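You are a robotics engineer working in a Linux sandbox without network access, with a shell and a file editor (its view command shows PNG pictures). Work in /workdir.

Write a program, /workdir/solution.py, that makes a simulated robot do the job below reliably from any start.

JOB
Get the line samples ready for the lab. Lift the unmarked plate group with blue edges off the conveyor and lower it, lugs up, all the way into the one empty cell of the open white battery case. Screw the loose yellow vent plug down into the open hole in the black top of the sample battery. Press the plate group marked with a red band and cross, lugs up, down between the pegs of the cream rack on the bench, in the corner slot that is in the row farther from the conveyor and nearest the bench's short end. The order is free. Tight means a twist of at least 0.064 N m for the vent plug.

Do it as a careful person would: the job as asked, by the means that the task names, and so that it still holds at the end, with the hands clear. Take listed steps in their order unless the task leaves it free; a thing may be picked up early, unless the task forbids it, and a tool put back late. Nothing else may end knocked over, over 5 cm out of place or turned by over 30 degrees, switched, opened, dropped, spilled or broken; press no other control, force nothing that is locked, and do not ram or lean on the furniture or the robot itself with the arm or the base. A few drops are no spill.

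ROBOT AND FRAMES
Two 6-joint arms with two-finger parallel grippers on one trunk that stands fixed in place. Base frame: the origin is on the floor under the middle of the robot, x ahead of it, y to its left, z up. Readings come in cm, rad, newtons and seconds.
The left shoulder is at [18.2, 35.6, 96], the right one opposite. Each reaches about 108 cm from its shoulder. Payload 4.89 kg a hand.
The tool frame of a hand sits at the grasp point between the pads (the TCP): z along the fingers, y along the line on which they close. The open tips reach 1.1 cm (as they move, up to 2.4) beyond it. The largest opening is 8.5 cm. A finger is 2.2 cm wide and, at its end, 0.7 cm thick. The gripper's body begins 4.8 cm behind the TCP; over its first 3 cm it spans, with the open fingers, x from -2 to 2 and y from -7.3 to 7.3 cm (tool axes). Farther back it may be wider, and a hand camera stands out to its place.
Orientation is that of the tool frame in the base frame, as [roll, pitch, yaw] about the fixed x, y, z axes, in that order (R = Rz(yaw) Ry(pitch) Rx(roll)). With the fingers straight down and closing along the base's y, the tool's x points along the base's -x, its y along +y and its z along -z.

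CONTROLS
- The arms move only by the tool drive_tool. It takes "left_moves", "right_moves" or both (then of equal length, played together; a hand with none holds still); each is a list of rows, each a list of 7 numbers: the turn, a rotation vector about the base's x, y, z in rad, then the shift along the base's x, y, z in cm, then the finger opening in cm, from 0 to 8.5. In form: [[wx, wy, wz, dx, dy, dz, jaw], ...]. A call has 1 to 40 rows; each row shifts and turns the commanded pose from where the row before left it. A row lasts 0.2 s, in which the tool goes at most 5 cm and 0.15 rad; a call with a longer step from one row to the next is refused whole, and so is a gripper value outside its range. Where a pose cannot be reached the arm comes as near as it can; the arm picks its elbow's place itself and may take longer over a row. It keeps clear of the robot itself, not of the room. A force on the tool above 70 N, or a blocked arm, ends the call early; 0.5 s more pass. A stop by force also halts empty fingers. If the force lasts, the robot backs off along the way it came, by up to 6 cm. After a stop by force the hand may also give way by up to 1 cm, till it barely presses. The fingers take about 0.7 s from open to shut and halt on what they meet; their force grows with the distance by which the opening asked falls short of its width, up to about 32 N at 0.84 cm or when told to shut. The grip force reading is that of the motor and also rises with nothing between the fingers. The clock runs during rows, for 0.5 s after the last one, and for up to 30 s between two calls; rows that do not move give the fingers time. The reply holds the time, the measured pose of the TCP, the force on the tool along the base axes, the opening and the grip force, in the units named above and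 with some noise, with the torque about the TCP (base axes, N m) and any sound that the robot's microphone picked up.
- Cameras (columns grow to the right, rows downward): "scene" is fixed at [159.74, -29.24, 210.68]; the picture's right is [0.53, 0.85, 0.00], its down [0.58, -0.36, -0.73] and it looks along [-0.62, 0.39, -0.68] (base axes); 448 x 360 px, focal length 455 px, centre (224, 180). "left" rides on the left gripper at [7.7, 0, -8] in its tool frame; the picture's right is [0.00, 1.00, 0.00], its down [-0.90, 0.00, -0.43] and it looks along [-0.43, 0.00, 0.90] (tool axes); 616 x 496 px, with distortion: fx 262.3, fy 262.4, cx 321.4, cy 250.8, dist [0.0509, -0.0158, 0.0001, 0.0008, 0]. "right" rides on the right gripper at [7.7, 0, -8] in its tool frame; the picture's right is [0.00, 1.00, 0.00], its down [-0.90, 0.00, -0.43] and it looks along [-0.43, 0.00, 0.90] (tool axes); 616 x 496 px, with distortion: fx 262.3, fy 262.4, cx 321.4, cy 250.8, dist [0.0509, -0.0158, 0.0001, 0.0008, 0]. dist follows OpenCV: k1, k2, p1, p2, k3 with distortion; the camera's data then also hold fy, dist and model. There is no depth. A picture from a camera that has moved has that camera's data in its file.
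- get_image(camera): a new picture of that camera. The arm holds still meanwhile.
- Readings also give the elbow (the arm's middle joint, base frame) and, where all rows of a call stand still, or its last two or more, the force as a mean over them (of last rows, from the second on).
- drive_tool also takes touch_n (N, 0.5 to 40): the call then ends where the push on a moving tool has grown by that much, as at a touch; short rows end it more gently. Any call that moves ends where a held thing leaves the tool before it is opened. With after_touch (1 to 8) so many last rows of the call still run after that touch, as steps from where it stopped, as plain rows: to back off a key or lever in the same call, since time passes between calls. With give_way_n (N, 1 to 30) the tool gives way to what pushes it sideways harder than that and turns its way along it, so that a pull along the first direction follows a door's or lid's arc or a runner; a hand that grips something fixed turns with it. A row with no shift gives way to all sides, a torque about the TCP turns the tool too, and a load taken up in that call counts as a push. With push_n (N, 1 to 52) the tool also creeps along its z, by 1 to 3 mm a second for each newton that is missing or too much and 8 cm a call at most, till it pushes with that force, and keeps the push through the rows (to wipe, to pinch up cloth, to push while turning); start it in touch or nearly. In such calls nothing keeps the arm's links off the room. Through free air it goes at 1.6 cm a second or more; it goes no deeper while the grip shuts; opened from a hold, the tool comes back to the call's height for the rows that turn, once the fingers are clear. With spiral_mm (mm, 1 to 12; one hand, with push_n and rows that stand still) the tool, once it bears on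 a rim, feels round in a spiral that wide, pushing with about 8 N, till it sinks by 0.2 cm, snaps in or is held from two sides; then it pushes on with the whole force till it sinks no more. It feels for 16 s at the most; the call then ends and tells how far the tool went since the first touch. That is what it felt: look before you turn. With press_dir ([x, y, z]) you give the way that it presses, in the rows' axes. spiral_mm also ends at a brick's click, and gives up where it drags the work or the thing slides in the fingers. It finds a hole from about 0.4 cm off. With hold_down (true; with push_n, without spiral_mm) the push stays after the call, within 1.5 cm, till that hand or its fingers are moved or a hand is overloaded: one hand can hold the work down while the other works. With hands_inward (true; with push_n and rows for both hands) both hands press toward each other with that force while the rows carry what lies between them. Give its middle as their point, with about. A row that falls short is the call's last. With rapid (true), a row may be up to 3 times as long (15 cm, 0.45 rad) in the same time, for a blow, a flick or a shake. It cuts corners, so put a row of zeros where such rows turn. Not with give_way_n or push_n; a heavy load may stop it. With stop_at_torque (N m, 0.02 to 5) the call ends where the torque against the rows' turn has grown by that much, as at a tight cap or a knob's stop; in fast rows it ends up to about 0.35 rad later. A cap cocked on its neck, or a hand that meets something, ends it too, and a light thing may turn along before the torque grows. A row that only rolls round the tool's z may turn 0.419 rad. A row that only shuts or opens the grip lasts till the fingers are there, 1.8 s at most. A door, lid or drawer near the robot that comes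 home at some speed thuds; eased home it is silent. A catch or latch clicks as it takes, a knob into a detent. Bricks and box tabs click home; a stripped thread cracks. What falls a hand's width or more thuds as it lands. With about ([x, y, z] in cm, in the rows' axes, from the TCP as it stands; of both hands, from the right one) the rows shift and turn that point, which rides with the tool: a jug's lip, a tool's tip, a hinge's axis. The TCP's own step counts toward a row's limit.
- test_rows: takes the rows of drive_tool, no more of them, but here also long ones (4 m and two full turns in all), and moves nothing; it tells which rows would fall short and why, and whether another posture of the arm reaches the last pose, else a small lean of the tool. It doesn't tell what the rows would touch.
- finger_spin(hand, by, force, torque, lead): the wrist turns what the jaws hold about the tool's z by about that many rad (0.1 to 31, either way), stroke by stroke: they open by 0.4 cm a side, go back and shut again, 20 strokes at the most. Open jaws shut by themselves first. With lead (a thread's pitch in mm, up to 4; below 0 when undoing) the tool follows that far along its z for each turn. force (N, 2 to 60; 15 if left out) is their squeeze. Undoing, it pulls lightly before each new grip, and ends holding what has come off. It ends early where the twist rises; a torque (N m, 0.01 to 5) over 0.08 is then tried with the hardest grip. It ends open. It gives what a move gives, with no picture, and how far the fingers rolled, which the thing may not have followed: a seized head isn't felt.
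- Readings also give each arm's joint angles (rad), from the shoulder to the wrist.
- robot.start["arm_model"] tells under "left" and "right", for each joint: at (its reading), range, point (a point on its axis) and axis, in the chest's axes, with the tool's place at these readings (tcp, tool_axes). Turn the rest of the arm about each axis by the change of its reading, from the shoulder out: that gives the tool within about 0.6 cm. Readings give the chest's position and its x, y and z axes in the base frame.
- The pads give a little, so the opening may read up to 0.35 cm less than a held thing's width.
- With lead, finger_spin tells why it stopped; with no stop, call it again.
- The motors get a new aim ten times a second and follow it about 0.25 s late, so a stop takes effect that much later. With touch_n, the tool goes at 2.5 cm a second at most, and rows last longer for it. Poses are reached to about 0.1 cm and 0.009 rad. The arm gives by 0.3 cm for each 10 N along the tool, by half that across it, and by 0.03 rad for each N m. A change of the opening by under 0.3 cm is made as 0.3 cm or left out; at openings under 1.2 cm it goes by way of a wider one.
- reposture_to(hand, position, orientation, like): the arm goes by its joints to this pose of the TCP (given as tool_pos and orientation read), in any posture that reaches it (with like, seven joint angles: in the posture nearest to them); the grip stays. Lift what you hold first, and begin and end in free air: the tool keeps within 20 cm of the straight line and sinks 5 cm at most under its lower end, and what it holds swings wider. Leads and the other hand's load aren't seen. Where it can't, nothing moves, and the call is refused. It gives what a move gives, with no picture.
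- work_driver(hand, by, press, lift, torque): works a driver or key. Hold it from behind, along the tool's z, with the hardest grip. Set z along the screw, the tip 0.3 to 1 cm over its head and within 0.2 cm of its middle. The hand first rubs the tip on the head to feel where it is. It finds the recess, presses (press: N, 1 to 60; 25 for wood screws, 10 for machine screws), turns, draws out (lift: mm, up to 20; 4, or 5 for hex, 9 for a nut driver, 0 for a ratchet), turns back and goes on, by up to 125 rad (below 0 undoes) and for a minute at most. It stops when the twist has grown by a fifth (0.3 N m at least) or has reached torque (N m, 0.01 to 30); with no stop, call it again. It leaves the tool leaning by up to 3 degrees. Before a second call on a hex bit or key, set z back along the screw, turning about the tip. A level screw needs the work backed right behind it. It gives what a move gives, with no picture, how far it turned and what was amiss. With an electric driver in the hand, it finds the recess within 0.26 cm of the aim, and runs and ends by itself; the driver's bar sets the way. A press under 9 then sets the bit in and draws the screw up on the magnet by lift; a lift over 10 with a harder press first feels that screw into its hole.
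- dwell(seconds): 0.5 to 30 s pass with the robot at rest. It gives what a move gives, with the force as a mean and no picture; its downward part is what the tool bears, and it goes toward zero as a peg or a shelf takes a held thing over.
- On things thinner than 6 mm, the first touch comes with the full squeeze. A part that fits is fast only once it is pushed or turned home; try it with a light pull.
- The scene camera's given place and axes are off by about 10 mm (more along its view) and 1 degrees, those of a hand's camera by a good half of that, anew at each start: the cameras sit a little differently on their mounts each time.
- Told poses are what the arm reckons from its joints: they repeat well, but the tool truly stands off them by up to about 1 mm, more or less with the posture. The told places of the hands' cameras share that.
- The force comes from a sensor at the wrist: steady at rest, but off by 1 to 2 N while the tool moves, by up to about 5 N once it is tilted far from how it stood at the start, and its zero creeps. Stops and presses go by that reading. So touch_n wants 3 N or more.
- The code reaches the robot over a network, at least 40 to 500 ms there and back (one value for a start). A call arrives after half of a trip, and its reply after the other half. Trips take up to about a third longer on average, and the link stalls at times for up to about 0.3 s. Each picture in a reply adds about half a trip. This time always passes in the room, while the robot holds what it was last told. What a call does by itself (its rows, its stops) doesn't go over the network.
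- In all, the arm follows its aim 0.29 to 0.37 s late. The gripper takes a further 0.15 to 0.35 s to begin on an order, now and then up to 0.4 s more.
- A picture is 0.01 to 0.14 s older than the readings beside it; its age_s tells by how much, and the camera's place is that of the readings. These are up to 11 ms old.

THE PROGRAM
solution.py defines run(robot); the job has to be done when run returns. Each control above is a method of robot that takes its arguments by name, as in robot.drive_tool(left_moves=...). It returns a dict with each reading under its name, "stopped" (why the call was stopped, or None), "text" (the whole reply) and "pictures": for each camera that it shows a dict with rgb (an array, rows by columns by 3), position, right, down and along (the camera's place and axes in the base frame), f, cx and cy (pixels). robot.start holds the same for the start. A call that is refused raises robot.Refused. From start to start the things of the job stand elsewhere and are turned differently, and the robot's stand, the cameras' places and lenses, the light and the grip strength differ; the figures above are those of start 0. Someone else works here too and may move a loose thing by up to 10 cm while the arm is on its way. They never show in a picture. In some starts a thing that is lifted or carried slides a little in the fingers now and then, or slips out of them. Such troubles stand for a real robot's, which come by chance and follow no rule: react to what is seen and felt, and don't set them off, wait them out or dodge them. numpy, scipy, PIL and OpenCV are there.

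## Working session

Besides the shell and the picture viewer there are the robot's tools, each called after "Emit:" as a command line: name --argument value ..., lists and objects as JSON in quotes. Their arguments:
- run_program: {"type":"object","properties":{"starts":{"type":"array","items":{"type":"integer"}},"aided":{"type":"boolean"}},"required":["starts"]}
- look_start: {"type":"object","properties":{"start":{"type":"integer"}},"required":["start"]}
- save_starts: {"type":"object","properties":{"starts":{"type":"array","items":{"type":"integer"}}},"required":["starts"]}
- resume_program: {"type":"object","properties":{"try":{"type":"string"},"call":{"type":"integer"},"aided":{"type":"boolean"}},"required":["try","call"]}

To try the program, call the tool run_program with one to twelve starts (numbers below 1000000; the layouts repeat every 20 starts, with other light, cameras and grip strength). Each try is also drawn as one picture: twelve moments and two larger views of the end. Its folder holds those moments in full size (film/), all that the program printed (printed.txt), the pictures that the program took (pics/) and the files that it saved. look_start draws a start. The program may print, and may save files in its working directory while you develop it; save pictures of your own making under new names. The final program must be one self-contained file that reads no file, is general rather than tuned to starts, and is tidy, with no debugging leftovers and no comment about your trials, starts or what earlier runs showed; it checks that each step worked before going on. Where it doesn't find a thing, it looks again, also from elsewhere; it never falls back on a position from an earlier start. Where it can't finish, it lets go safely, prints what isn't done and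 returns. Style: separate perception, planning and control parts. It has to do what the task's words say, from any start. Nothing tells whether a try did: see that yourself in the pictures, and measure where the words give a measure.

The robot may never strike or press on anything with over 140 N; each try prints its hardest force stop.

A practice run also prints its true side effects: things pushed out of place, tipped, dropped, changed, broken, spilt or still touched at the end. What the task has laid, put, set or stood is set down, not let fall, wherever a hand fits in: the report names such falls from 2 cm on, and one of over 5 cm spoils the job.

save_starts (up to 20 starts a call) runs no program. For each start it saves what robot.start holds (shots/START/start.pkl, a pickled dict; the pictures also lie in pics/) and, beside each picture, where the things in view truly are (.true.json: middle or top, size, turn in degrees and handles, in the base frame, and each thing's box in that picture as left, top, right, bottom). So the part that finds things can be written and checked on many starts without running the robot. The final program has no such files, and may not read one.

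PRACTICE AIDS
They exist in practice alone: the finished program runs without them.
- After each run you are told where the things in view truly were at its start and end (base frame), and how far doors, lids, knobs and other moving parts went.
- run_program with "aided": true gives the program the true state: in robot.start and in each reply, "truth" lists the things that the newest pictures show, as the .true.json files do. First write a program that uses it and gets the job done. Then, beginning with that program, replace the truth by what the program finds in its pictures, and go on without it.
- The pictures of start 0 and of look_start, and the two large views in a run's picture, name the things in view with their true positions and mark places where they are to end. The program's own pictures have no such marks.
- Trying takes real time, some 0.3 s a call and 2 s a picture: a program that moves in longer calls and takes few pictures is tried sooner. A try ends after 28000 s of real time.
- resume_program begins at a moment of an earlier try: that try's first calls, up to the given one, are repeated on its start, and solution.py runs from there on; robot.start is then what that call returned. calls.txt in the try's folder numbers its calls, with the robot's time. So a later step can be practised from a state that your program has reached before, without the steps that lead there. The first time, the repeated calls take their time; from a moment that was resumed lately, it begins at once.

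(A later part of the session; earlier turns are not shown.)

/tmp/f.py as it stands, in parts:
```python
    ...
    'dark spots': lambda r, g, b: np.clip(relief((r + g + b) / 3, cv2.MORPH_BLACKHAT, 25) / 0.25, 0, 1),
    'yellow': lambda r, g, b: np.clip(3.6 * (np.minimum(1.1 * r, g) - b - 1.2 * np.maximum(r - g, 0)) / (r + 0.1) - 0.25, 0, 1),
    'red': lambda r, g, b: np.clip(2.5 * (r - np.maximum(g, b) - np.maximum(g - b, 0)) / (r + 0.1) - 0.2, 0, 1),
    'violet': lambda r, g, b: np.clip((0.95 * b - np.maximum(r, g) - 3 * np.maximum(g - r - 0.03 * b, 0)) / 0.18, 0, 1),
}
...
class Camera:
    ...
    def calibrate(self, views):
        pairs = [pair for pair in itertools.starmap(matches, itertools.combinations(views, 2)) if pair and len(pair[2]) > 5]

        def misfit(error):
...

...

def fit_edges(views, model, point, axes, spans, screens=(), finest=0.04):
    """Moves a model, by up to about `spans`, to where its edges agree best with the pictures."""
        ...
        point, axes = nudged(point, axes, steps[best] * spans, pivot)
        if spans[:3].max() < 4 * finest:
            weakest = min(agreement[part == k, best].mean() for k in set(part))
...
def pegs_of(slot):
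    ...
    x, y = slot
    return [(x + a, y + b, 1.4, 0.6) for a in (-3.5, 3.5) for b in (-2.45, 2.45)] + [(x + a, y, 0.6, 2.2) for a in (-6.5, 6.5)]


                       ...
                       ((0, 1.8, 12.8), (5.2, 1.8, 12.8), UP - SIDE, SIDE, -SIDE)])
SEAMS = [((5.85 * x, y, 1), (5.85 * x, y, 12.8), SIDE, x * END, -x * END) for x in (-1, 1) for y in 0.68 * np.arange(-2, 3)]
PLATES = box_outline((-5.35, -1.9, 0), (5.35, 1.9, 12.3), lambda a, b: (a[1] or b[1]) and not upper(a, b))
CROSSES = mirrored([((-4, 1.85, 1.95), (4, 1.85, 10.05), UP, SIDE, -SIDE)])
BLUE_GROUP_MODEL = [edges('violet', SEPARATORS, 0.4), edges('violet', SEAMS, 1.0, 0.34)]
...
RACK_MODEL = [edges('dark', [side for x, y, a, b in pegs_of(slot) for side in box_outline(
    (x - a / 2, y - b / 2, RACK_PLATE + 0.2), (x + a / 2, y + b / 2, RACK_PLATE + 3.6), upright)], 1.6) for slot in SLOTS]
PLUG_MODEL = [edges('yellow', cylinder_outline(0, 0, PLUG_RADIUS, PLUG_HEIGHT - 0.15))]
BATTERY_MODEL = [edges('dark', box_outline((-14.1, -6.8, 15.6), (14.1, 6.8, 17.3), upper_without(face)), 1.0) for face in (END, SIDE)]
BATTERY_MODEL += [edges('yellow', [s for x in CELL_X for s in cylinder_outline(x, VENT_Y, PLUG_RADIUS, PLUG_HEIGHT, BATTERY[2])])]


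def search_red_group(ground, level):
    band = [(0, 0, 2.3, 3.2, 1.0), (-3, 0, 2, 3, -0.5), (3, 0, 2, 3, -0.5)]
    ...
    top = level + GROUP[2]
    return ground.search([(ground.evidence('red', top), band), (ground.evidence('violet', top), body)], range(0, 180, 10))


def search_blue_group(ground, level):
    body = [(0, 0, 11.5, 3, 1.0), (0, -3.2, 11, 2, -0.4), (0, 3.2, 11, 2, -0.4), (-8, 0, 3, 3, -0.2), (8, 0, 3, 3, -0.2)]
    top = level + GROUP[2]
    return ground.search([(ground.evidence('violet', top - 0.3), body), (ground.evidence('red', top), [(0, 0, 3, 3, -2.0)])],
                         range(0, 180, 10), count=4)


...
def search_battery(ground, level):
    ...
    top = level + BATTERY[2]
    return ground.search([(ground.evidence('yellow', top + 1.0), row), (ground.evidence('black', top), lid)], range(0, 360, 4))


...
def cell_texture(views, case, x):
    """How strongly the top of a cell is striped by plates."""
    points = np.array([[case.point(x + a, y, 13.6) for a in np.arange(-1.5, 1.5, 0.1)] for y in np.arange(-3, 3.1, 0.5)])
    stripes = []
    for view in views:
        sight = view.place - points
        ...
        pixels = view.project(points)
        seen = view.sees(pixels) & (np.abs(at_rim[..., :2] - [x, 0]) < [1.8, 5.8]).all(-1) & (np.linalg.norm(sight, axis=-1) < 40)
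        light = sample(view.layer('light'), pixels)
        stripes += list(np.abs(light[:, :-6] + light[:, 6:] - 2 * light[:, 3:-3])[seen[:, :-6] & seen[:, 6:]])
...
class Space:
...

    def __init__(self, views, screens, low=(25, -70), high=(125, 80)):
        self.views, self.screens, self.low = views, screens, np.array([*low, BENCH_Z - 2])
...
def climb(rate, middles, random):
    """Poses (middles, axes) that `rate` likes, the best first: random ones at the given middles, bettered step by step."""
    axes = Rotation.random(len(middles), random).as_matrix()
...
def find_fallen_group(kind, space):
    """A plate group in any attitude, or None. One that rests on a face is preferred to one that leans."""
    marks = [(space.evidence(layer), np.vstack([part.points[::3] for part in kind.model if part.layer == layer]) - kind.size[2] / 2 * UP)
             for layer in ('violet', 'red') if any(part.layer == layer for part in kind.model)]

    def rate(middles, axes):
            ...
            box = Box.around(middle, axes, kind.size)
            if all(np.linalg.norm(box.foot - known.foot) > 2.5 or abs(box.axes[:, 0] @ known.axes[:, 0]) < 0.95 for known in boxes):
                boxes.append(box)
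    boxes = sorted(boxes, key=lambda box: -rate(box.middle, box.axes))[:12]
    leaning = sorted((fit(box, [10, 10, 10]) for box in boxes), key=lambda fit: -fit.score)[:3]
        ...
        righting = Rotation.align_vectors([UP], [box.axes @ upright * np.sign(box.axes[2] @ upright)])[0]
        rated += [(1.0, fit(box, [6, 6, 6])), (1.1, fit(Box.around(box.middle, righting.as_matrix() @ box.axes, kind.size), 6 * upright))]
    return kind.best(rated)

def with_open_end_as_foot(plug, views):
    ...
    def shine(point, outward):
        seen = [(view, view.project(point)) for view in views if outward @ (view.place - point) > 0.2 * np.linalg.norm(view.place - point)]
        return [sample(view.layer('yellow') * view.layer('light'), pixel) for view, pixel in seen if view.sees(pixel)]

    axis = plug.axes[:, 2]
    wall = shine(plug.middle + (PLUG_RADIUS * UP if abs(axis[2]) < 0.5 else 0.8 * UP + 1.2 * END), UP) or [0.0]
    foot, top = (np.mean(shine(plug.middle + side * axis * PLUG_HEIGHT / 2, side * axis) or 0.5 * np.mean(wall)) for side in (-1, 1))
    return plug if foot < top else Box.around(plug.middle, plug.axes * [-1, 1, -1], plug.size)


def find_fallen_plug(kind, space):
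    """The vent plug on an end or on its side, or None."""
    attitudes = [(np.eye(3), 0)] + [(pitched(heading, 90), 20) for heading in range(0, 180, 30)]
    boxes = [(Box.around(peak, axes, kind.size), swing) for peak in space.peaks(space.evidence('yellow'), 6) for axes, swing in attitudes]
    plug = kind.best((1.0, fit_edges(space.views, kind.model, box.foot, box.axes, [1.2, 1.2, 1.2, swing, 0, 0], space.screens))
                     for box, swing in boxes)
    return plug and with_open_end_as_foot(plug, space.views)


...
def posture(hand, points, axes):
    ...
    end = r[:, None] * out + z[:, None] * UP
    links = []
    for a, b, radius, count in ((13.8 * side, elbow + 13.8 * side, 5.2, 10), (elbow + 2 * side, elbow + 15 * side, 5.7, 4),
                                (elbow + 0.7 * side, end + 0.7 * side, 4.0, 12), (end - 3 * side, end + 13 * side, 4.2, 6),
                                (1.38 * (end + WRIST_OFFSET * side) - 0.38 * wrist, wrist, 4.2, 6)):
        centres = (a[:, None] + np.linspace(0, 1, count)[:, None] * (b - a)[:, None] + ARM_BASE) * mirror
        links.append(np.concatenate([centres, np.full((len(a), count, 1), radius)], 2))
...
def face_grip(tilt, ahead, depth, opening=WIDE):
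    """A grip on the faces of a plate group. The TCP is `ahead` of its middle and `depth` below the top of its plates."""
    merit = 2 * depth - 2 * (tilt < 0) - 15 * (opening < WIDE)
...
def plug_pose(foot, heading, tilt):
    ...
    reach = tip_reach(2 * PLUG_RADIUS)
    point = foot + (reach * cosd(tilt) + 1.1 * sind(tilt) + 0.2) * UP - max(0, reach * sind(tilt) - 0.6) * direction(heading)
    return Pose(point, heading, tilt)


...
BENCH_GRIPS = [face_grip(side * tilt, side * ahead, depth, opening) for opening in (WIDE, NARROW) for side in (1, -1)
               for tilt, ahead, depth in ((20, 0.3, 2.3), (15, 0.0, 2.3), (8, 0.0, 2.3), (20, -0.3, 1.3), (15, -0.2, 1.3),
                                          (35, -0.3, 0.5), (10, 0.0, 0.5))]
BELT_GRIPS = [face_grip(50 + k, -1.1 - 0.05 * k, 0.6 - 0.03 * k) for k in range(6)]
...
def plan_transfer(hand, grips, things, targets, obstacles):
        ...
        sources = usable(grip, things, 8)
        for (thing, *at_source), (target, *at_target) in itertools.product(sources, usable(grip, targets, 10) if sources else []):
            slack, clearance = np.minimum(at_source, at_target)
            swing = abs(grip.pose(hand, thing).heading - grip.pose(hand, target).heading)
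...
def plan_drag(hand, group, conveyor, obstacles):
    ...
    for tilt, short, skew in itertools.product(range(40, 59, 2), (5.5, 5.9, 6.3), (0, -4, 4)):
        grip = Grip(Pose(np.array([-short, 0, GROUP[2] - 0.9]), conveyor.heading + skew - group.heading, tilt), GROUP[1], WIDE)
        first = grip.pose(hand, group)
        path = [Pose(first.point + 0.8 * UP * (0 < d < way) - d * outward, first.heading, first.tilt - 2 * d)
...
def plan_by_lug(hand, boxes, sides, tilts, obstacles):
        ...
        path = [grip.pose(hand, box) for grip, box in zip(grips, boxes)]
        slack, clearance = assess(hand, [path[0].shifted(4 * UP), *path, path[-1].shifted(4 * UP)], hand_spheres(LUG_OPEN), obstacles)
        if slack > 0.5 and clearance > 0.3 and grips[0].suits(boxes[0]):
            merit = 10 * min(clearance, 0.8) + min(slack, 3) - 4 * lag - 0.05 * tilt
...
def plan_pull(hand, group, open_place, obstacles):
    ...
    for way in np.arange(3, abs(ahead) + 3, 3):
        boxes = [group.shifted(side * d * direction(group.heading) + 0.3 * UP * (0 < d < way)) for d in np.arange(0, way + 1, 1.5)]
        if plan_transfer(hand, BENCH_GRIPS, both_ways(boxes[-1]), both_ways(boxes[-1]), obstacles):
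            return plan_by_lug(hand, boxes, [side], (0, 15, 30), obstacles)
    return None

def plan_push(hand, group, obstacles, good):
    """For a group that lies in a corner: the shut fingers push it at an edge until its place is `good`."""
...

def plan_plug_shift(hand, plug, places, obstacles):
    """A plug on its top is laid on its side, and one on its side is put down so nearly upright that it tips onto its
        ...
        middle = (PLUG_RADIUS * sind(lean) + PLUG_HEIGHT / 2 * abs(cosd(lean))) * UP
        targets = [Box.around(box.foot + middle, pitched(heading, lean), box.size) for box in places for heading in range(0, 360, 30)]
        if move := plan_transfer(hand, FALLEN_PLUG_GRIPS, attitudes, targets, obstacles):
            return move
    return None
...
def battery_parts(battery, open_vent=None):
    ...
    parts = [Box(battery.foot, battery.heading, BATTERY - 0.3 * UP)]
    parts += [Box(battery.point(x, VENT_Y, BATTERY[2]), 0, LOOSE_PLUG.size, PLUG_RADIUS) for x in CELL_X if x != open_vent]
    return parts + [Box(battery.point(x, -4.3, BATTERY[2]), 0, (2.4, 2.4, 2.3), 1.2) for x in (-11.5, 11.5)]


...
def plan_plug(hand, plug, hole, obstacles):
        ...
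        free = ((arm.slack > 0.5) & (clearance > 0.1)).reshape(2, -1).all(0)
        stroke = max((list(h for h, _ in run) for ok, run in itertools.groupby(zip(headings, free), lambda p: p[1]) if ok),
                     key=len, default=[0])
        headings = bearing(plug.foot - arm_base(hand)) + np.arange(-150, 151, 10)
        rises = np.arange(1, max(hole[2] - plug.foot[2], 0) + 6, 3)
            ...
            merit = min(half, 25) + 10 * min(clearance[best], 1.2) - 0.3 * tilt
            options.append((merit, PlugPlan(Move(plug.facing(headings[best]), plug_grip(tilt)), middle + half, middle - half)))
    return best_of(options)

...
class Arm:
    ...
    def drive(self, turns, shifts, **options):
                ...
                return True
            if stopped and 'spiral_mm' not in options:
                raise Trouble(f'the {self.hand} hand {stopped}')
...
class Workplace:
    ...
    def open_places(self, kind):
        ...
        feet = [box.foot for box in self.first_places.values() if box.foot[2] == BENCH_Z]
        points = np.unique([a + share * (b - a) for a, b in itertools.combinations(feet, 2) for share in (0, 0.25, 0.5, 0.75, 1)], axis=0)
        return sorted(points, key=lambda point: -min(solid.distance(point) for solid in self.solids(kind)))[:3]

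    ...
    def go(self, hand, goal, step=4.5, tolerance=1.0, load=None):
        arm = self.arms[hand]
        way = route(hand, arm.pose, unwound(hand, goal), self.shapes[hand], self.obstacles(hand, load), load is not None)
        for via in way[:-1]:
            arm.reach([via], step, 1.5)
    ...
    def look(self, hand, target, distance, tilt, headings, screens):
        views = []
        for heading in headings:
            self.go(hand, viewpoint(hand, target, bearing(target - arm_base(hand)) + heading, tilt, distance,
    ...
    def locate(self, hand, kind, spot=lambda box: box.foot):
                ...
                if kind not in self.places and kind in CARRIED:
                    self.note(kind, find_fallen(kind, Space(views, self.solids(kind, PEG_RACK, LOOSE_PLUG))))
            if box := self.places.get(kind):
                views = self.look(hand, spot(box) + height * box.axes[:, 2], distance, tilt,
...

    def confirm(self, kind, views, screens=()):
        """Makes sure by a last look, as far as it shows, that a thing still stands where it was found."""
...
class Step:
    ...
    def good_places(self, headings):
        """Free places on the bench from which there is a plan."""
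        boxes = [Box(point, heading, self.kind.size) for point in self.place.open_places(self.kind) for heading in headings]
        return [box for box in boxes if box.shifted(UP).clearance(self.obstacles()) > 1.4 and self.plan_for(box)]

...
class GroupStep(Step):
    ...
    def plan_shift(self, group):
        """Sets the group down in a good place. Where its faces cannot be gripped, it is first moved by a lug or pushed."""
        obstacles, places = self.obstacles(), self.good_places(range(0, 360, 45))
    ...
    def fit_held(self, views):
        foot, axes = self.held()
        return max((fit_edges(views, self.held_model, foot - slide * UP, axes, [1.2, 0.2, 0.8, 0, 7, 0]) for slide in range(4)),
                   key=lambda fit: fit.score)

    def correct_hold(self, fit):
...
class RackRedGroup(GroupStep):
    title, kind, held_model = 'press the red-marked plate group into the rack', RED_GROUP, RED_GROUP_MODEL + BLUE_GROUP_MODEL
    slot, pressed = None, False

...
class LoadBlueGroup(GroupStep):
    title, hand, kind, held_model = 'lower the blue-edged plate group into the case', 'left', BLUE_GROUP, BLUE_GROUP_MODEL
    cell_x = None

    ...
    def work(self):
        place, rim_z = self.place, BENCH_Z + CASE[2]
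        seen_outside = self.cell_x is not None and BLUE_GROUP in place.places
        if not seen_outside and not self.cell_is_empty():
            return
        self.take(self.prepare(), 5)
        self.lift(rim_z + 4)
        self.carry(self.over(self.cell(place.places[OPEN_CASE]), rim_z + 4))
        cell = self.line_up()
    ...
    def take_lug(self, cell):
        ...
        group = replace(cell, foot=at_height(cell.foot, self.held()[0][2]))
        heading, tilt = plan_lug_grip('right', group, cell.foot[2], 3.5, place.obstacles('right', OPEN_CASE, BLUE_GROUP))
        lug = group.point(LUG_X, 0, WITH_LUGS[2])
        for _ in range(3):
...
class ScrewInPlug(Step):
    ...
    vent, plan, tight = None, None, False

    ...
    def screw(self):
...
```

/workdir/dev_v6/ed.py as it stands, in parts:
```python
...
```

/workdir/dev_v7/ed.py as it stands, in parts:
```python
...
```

```bash
cd /workdir; cat > /tmp/e.py <<'E'
exec(open('/workdir/dev/ed.py').read())
sub("""    'yellow': lambda r, g, b: np.clip(3.6 * (np.minimum(1.1 * r, g) - b - 1.2 * np.maximum(r - g, 0)) / (r + 0.1) - 0.25, 0, 1),
""","""    'yellow': lambda r, g, b: np.clip(
        3.6 * (np.minimum(1.1 * r, g) - b - 1.2 * np.maximum(r - g, 0)) / (r + 0.1) - 0.25, 0, 1),
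""")
sub("""        pairs = [pair for pair in itertools.starmap(matches, itertools.combinations(views, 2)) if pair and len(pair[2]) > 5]
""","""        pairs = [pair for a, b in itertools.combinations(views, 2) if (pair := matches(a, b)) and len(pair[2]) > 5]
""")
sub("""    return [(x + a, y + b, 1.4, 0.6) for a in (-3.5, 3.5) for b in (-2.45, 2.45)] + [(x + a, y, 0.6, 2.2) for a in (-6.5, 6.5)]
""","""    at_faces = [(x + a, y + b, 1.4, 0.6) for a in (-3.5, 3.5) for b in (-2.45, 2.45)]
    return at_faces + [(x + a, y, 0.6, 2.2) for a in (-6.5, 6.5)]
""")
sub("""SEAMS = [((5.85 * x, y, 1), (5.85 * x, y, 12.8), SIDE, x * END, -x * END) for x in (-1, 1) for y in 0.68 * np.arange(-2, 3)]
""","""SEAMS = [((5.85 * x, y, 1), (5.85 * x, y, 12.8), SIDE, x * END, -x * END)
         for x in (-1, 1) for y in 0.68 * np.arange(-2, 3)]
""")
sub("""RACK_PLATE + 3.6), upright)], 1.6) for slot in SLOTS]
""","""RACK_PLATE + 3.6), upright)], 1.6)
    for slot in SLOTS]
""")
sub("""upper_without(face)), 1.0) for face in (END, SIDE)]
BATTERY_MODEL += [edges('yellow', [s for x in CELL_X for s in cylinder_outline(x, VENT_Y, PLUG_RADIUS, PLUG_HEIGHT, BATTERY[2])])]
""","""upper_without(face)), 1.0)
                 for face in (END, SIDE)]
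BATTERY_MODEL += [edges('yellow', [segment for x in CELL_X
                                   for segment in cylinder_outline(x, VENT_Y, PLUG_RADIUS, PLUG_HEIGHT, BATTERY[2])])]
""")
sub("""    return ground.search([(ground.evidence('red', top), band), (ground.evidence('violet', top), body)], range(0, 180, 10))
""","""    clues = [(ground.evidence('red', top), band), (ground.evidence('violet', top), body)]
    return ground.search(clues, range(0, 180, 10))
""")
sub("""    body = [(0, 0, 11.5, 3, 1.0), (0, -3.2, 11, 2, -0.4), (0, 3.2, 11, 2, -0.4), (-8, 0, 3, 3, -0.2), (8, 0, 3, 3, -0.2)]
""","""    body = [(0, 0, 11.5, 3, 1.0), (0, -3.2, 11, 2, -0.4), (0, 3.2, 11, 2, -0.4),
            (-8, 0, 3, 3, -0.2), (8, 0, 3, 3, -0.2)]
""")
sub("""    return ground.search([(ground.evidence('violet', top - 0.3), body), (ground.evidence('red', top), [(0, 0, 3, 3, -2.0)])],
                         range(0, 180, 10), count=4)
""","""    clues = [(ground.evidence('violet', top - 0.3), body), (ground.evidence('red', top), [(0, 0, 3, 3, -2.0)])]
    return ground.search(clues, range(0, 180, 10), count=4)
""")
sub("""    return ground.search([(ground.evidence('yellow', top + 1.0), row), (ground.evidence('black', top), lid)], range(0, 360, 4))
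""","""    clues = [(ground.evidence('yellow', top + 1.0), row), (ground.evidence('black', top), lid)]
    return ground.search(clues, range(0, 360, 4))
""")
sub("""    points = np.array([[case.point(x + a, y, 13.6) for a in np.arange(-1.5, 1.5, 0.1)] for y in np.arange(-3, 3.1, 0.5)])
""","""    points = np.array([[case.point(x + a, y, 13.6) for a in np.arange(-1.5, 1.5, 0.1)]
                       for y in np.arange(-3, 3.1, 0.5)])
""")
sub("""        seen = view.sees(pixels) & (np.abs(at_rim[..., :2] - [x, 0]) < [1.8, 5.8]).all(-1) & (np.linalg.norm(sight, axis=-1) < 40)
""","""        seen = view.sees(pixels) & (np.linalg.norm(sight, axis=-1) < 40)
        seen &= (np.abs(at_rim[..., :2] - [x, 0]) < [1.8, 5.8]).all(-1)
""")
sub("""that `rate` likes, the best first: random ones at the given middles, bettered step by step.""","""that `rate` likes, the best first: random ones at the middles, bettered step by step.""")
sub("""    marks = [(space.evidence(layer), np.vstack([part.points[::3] for part in kind.model if part.layer == layer]) - kind.size[2] / 2 * UP)
             for layer in ('violet', 'red') if any(part.layer == layer for part in kind.model)]
""","""    marks = [(space.evidence(layer), np.vstack(points) - kind.size[2] / 2 * UP) for layer in ('violet', 'red')
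             if (points := [part.points[::3] for part in kind.model if part.layer == layer])]
""")
sub("""            if all(np.linalg.norm(box.foot - known.foot) > 2.5 or abs(box.axes[:, 0] @ known.axes[:, 0]) < 0.95 for known in boxes):
""","""            if all(np.linalg.norm(box.foot - known.foot) > 2.5 or abs(box.axes[:, 0] @ known.axes[:, 0]) < 0.95
                   for known in boxes):
""")
sub("""        rated += [(1.0, fit(box, [6, 6, 6])), (1.1, fit(Box.around(box.middle, righting.as_matrix() @ box.axes, kind.size), 6 * upright))]
""","""        resting = Box.around(box.middle, righting.as_matrix() @ box.axes, kind.size)
        rated += [(1.0, fit(box, [6, 6, 6])), (1.1, fit(resting, 6 * upright))]
""")
sub("""        seen = [(view, view.project(point)) for view in views if outward @ (view.place - point) > 0.2 * np.linalg.norm(view.place - point)]
""","""        seen = [(view, view.project(point)) for view in views
                if outward @ (view.place - point) > 0.2 * np.linalg.norm(view.place - point)]
""")
sub("""    foot, top = (np.mean(shine(plug.middle + side * axis * PLUG_HEIGHT / 2, side * axis) or 0.5 * np.mean(wall)) for side in (-1, 1))
""","""    foot, top = (np.mean(shine(plug.middle + side * axis * PLUG_HEIGHT / 2, side * axis) or 0.5 * np.mean(wall))
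                 for side in (-1, 1))
""")
cut("""    attitudes = [(np.eye(3), 0)] + ""","""    return plug and with_open""","""    attitudes = [(np.eye(3), 0)] + [(pitched(heading, 90), 20) for heading in range(0, 180, 30)]
    fits = [fit_edges(space.views, kind.model, Box.around(peak, axes, kind.size).foot, axes,
                      [1.2, 1.2, 1.2, swing, 0, 0], space.screens)
            for peak in space.peaks(space.evidence('yellow'), 6) for axes, swing in attitudes]
    plug = kind.best((1.0, fit) for fit in fits)
""")
cut("""    links = []
    for a, b, radius, count in""","""        centres = (a[:, None]""","""    tubes = [(13.8 * side, elbow + 13.8 * side, 5.2, 10), (elbow + 2 * side, elbow + 15 * side, 5.7, 4),
             (elbow + 0.7 * side, end + 0.7 * side, 4.0, 12), (end - 3 * side, end + 13 * side, 4.2, 6),
             (1.38 * (end + WRIST_OFFSET * side) - 0.38 * wrist, wrist, 4.2, 6)]
    links = []
    for a, b, radius, count in tubes:
""")
sub("""A grip on the faces of a plate group. The TCP is `ahead` of its middle and `depth` below the top of its plates.""","""A grip on the faces of a group. The TCP is `ahead` of its middle and `depth` below the top of its plates.""")
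sub("""    point = foot + (reach * cosd(tilt) + 1.1 * sind(tilt) + 0.2) * UP - max(0, reach * sind(tilt) - 0.6) * direction(heading)
    return Pose(point, heading, tilt)
""","""    height, short = reach * cosd(tilt) + 1.1 * sind(tilt) + 0.2, max(0, reach * sind(tilt) - 0.6)
    return Pose(foot + height * UP - short * direction(heading), heading, tilt)
""")
sub("""(20, -0.3, 1.3), (15, -0.2, 1.3),
                                          (35, -0.3, 0.5)""","""(20, -0.3, 1.3),
                                          (15, -0.2, 1.3), (35, -0.3, 0.5)""")
sub("""        for (thing, *at_source), (target, *at_target) in itertools.product(sources, usable(grip, targets, 10) if sources else []):
""","""        ends = usable(grip, targets, 10) if sources else []
        for (thing, *at_source), (target, *at_target) in itertools.product(sources, ends):
""")
sub("""        grip = Grip(Pose(np.array([-short, 0, GROUP[2] - 0.9]), conveyor.heading + skew - group.heading, tilt), GROUP[1], WIDE)
""","""        local = Pose(np.array([-short, 0, GROUP[2] - 0.9]), conveyor.heading + skew - group.heading, tilt)
        grip = Grip(local, GROUP[1], WIDE)
""")
sub("""        slack, clearance = assess(hand, [path[0].shifted(4 * UP), *path, path[-1].shifted(4 * UP)], hand_spheres(LUG_OPEN), obstacles)
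""","""        poses = [path[0].shifted(4 * UP), *path, path[-1].shifted(4 * UP)]
        slack, clearance = assess(hand, poses, hand_spheres(LUG_OPEN), obstacles)
""")
sub("""        boxes = [group.shifted(side * d * direction(group.heading) + 0.3 * UP * (0 < d < way)) for d in np.arange(0, way + 1, 1.5)]
""","""        boxes = [group.shifted(side * d * direction(group.heading) + 0.3 * UP * (0 < d < way))
                 for d in np.arange(0, way + 1, 1.5)]
""")
cut('''def plan_push(''','''def plan_plug_shift(''','''def plan_push_along(hand, group, line, way, obstacles):
    """A move in which the shut fingers come down behind a lying group and push it along the line, or None."""
    plates = replace(group, size=GROUP)
    behind = plates.middle - (np.abs(line @ plates.axes) @ GROUP / 2) * line
    edge = Box(at_height(behind, BENCH_Z + 2.5), bearing(line), GROUP)
    for tilt, heading, gap in itertools.product((0, 15, 30, 45), range(0, 360, 90), (3.0, 2.5, 2.0)):
        grip = Grip(Pose(-gap * END, heading, tilt).drawn_back(tip_reach(0)), 0, 0)
        first = grip.pose(hand, edge)
        path = between(first, first.shifted((way + gap - 1) * line))
        if min(*assess(hand, between(first.shifted(7 * UP), first), hand_spheres(0), obstacles + [plates]),
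               *assess(hand, path + [path[-1].shifted(5 * UP)], hand_spheres(0), obstacles)) > 0.3:
            return Move(edge, grip, group.shifted(way * line), path)
    return None


def plan_push(hand, group, obstacles, good):
    """For a group that lies in a corner: the shortest push that brings it to a `good` place, or None."""
    least = min(group.clearance(obstacles), 0.3) - 0.2
    lines = [side * direction(bearing(axis)) for axis in group.axes.T[::2] if abs(axis[2]) < 0.2 for side in (1, -1)]
    for way, line in itertools.product((4, 8, 12, 16), lines):
        if min(group.shifted(d * line).clearance(obstacles) for d in range(0, way + 1, 2)) > least:
            move = plan_push_along(hand, group, line, way, obstacles)
            if move and good(move.target):
                return move
    return None


''')
sub("""        targets = [Box.around(box.foot + middle, pitched(heading, lean), box.size) for box in places for heading in range(0, 360, 30)]
""","""        targets = [Box.around(box.foot + middle, pitched(heading, lean), box.size)
                   for box in places for heading in range(0, 360, 30)]
""")
sub("""0, LOOSE_PLUG.size, PLUG_RADIUS) for x in CELL_X if x != open_vent]
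""","""0, LOOSE_PLUG.size, PLUG_RADIUS)
              for x in CELL_X if x != open_vent]
""")
sub("""        stroke = max((list(h for h, _ in run) for ok, run in itertools.groupby(zip(headings, free), lambda p: p[1]) if ok),
                     key=len, default=[0])
""","""        spells = itertools.groupby(zip(headings, free), lambda pair: pair[1])
        stroke = max(([h for h, _ in spell] for ok, spell in spells if ok), key=len, default=[0])
""")
sub("""            options.append((merit, PlugPlan(Move(plug.facing(headings[best]), plug_grip(tilt)), middle + half, middle - half)))
""","""            pick = Move(plug.facing(headings[best]), plug_grip(tilt))
            options.append((merit, PlugPlan(pick, middle + half, middle - half)))
""")
sub("""        points = np.unique([a + share * (b - a) for a, b in itertools.combinations(feet, 2) for share in (0, 0.25, 0.5, 0.75, 1)], axis=0)
""","""        between_feet = [a + share * (b - a) for a, b in itertools.combinations(feet, 2) for share in (0.25, 0.5, 0.75)]
        points = feet + between_feet
""")
sub("""        way = route(hand, arm.pose, unwound(hand, goal), self.shapes[hand], self.obstacles(hand, load), load is not None)
""","""        way = route(hand, arm.pose, unwound(hand, goal), self.shapes[hand], self.obstacles(hand, load), bool(load))
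""")
cut("""        views = []
        for heading in (0, 50, -50, 100, -100):""","""    def confirm(""","""        views, middle = [], at_height(foot, (foot[2] + BENCH_Z + kind.size[2]) / 2)
        for heading in (0, 50, -50, 100, -100):
            with suppress(Trouble):
                views += self.look(hand, middle, 27, 5, [heading], [])
        self.note_fallen(kind, views, foot[:2] - 26, foot[:2] + 26)

    def note_fallen(self, kind, views, low=(25, -70), high=(125, 80)):
        space = Space(views, self.solids(kind, PEG_RACK, LOOSE_PLUG), low, high)
        self.note(kind, find_fallen(kind, space) if views else None)

""")
sub("""                    self.note(kind, find_fallen(kind, Space(views, self.solids(kind, PEG_RACK, LOOSE_PLUG))))
""","""                    self.note_fallen(kind, views)
""")
sub("def __init__(self, views, screens, low=(25, -70), high=(125, 80)):","def __init__(self, views, screens, low, high):")
sub("""        boxes = [Box(point, heading, self.kind.size) for point in self.place.open_places(self.kind) for heading in headings]
""","""        points = self.place.open_places(self.kind)
        boxes = [Box(point, heading, self.kind.size) for point in points for heading in headings]
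""")
sub("""Sets the group down in a good place. Where its faces cannot be gripped, it is first moved by a lug or pushed.""","""Sets the group down in a good place. If its faces cannot be gripped, it is moved by a lug or pushed.""")
sub("""        return max((fit_edges(views, self.held_model, foot - slide * UP, axes, [1.2, 0.2, 0.8, 0, 7, 0]) for slide in range(4)),
                   key=lambda fit: fit.score)
""","""        fits = [fit_edges(views, self.held_model, foot - slide * UP, axes, [1.2, 0.2, 0.8, 0, 7, 0])
                for slide in range(4)]
        return max(fits, key=lambda fit: fit.score)
""")
sub("""    title, kind, held_model = 'press the red-marked plate group into the rack', RED_GROUP, RED_GROUP_MODEL + BLUE_GROUP_MODEL
""","""    title = 'press the red-marked plate group into the rack'
    kind, held_model = RED_GROUP, RED_GROUP_MODEL + BLUE_GROUP_MODEL
""")
sub("""    title, hand, kind, held_model = 'lower the blue-edged plate group into the case', 'left', BLUE_GROUP, BLUE_GROUP_MODEL
""","""    title = 'lower the blue-edged plate group into the case'
    hand, kind, held_model = 'left', BLUE_GROUP, BLUE_GROUP_MODEL
""")
sub("""    title, kind = 'screw the vent plug into the sample battery', LOOSE_PLUG
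""","""    title = 'screw the vent plug into the sample battery'
    kind = LOOSE_PLUG
""")
sub("""        heading, tilt = plan_lug_grip('right', group, cell.foot[2], 3.5, place.obstacles('right', OPEN_CASE, BLUE_GROUP))
""","""        obstacles = place.obstacles('right', OPEN_CASE, BLUE_GROUP)
        heading, tilt = plan_lug_grip('right', group, cell.foot[2], 3.5, obstacles)
""")
sub("for stroke in range(int(900 / span)):","for _ in range(int(900 / span)):")
sub("            if stopped and 'spiral_mm' not in options:","            if stopped:")
sub("def fit_edges(views, model, point, axes, spans, screens=(), finest=0.04):","def fit_edges(views, model, point, axes, spans, screens=()):")
sub("if spans[:3].max() < 4 * finest:","if spans[:3].max() < 0.16:")
sub("""        seen_outside = self.cell_x is not None and BLUE_GROUP in place.places
        if not seen_outside and not self.cell_is_empty():
            return
""","""        seen_outside = self.cell_x is not None and BLUE_GROUP in place.places
        if seen_outside:
            place.locate('left', OPEN_CASE)
        elif not self.cell_is_empty():
            return
""")
E
python /tmp/e.py; cat dev/s[1-5]*.py > /tmp/f.py; python dev/lint.py /tmp/f.py;  awk 'length>120 {print FILENAME":"FNR": "$0}' dev/s[1-5]*.py | cut -c5-; export OMP_NUM_THREADS=1; time python dev/t20.py 2>&1 | tail -22 | cut -c1-170
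```

```text
undefined set()
2058 lines; over 120: 0 over 130: 0 max 120
0 3.4/0.7 (45, 20, 2.3, 7.0, 45) [(49, -2, 111, 44), (65, -2, 111, 44)] t15 pick 77 42..-27 1.3s
1 6.9/0.7 (45, 20, 2.3, 7.0, 45) [(54, -11, 123, 45), (68, -3, 119, 45)] t0 pick 123 47..-22 5.3s
2 6.9/0.5 (45, 20, 2.3, 7.0, 45) [(61, -14, 111, 45)] t5 pick 53 42..-27 0.8s
3 8.5/0.7 (45, 20, 2.3, 7.0, 45) [(43, -1, 111, 44), (58, -2, 111, 44)] t0 pick 121 62..-7 0.8s
4 4.9/0.7 (45, -15, 2.3, 7.0, 225) [(65, -9, 111, -135)] t5 pick 73 39..-30 0.9s
5 6.9/0.7 (45, 20, 2.3, 7.0, 45) [(56, -2, 111, 45), (72, -3, 111, 45)] t35 pick 23 18..-31 0.8s
6 7.8/0.7 (45, 20, 2.3, 7.0, 45) [(46, -5, 111, 45), (62, -5, 111, 45)] t5 pick 127 58..-11 0.9s
7 5.7/0.7 (45, 20, 2.3, 7.0, 45) [(69, -12, 111, 45), (81, -9, 111, 45)] t0 pick 79 39..-30 drag t56 1.1s
8 8.5/0.7 (45, 20, 2.3, 7.0, 45) [(42, -2, 111, 44), (58, -2, 111, 44)] t20 pick 101 60..-9 0.9s
9 5.7/0.7 (45, 20, 2.3, 7.0, 45) [(57, -13, 119, 45), (71, -6, 123, 45)] t25 pick 9 15..-54 drag t56 3.5s
10 6.9/0.7 (45, 20, 2.3, 7.0, 45) [(56, -9, 111, 45)] t0 pick 113 56..-13 0.9s
11 6.9/0.7 (45, 20, 2.3, 7.0, 45) [(50, -8, 111, 45), (65, -9, 111, 45)] t0 pick 123 48..-21 1.0s
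12 5.7/0.7 (45, 20, 2.3, 7.0, 45) [(53, -12, 111, 45), (69, -12, 111, 45)] t15 pick 79 29..-40 drag t56 1.3s
13 7.8/0.7 (45, 20, 2.3, 7.0, 45) [(47, -4, 111, 45), (62, -5, 111, 45)] t0 pick 27 36..-33 1.3s
14 6.9/0.7 (45, 20, 2.3, 7.0, 45) [(50, -8, 111, 45), (65, -9, 111, 45)] t0 pick 123 49..-20 1.2s
15 6.9/0.7 (225, -20, 2.3, 7.0, 225) [(54, -11, 123, -135), (68, -3, 119, -135)] t20 pick 63 55..-14 2.7s
16 6.9/0.7 (45, 20, 2.3, 7.0, 45) [(65, -9, 111, 45)] t15 pick 43 31..-38 0.8s
17 7.8/0.7 (45, 20, 2.3, 7.0, 45) [(45, 2, 115, 45), (65, 0, 123, 45), (74, 7, 119, 45)] t0 pick 47 63..-6 4.3s
18 5.7/0.7 (45, 20, 2.3, 7.0, 45) [(69, -12, 111, 45)] t0 pick 89 45..-24 drag t50 1.0s
19 7.8/0.7 (45, 20, 2.3, 7.0, 45) [(62, -5, 111, 45)] t10 pick 57 35..-34 0.8s
real	0m32.583s
user	0m32.250s
sys	0m0.139s
```

```bash
cd /workdir; ls -l --time-style=full-iso runs/03[012]*/log.txt | awk '{print $7,$9}' | cut -c1-8,19-; cat dev/s[1-5]*.py > solution.py; cp solution.py dev/final_a.py
```

```text
22:14:50 runs/030_start0/log.txt
22:12:15 runs/030_start13/log.txt
22:13:01 runs/030_start3/log.txt
22:10:44 runs/030_start6/log.txt
22:26:10 runs/031_start10/log.txt
22:27:03 runs/031_start14/log.txt
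22:26:07 runs/031_start18/log.txt
22:26:12 runs/031_start19/log.txt
22:38:33 runs/031_start2/log.txt
22:42:07 runs/031_start7/log.txt
23:01:48 runs/032_start84/log.txt
23:01:14 runs/032_start87/log.txt
23:05:08 runs/032_start89/log.txt
23:08:14 runs/032_start92/log.txt
23:03:37 runs/032_start95/log.txt
23:14:46 runs/032_start98/log.txt
```

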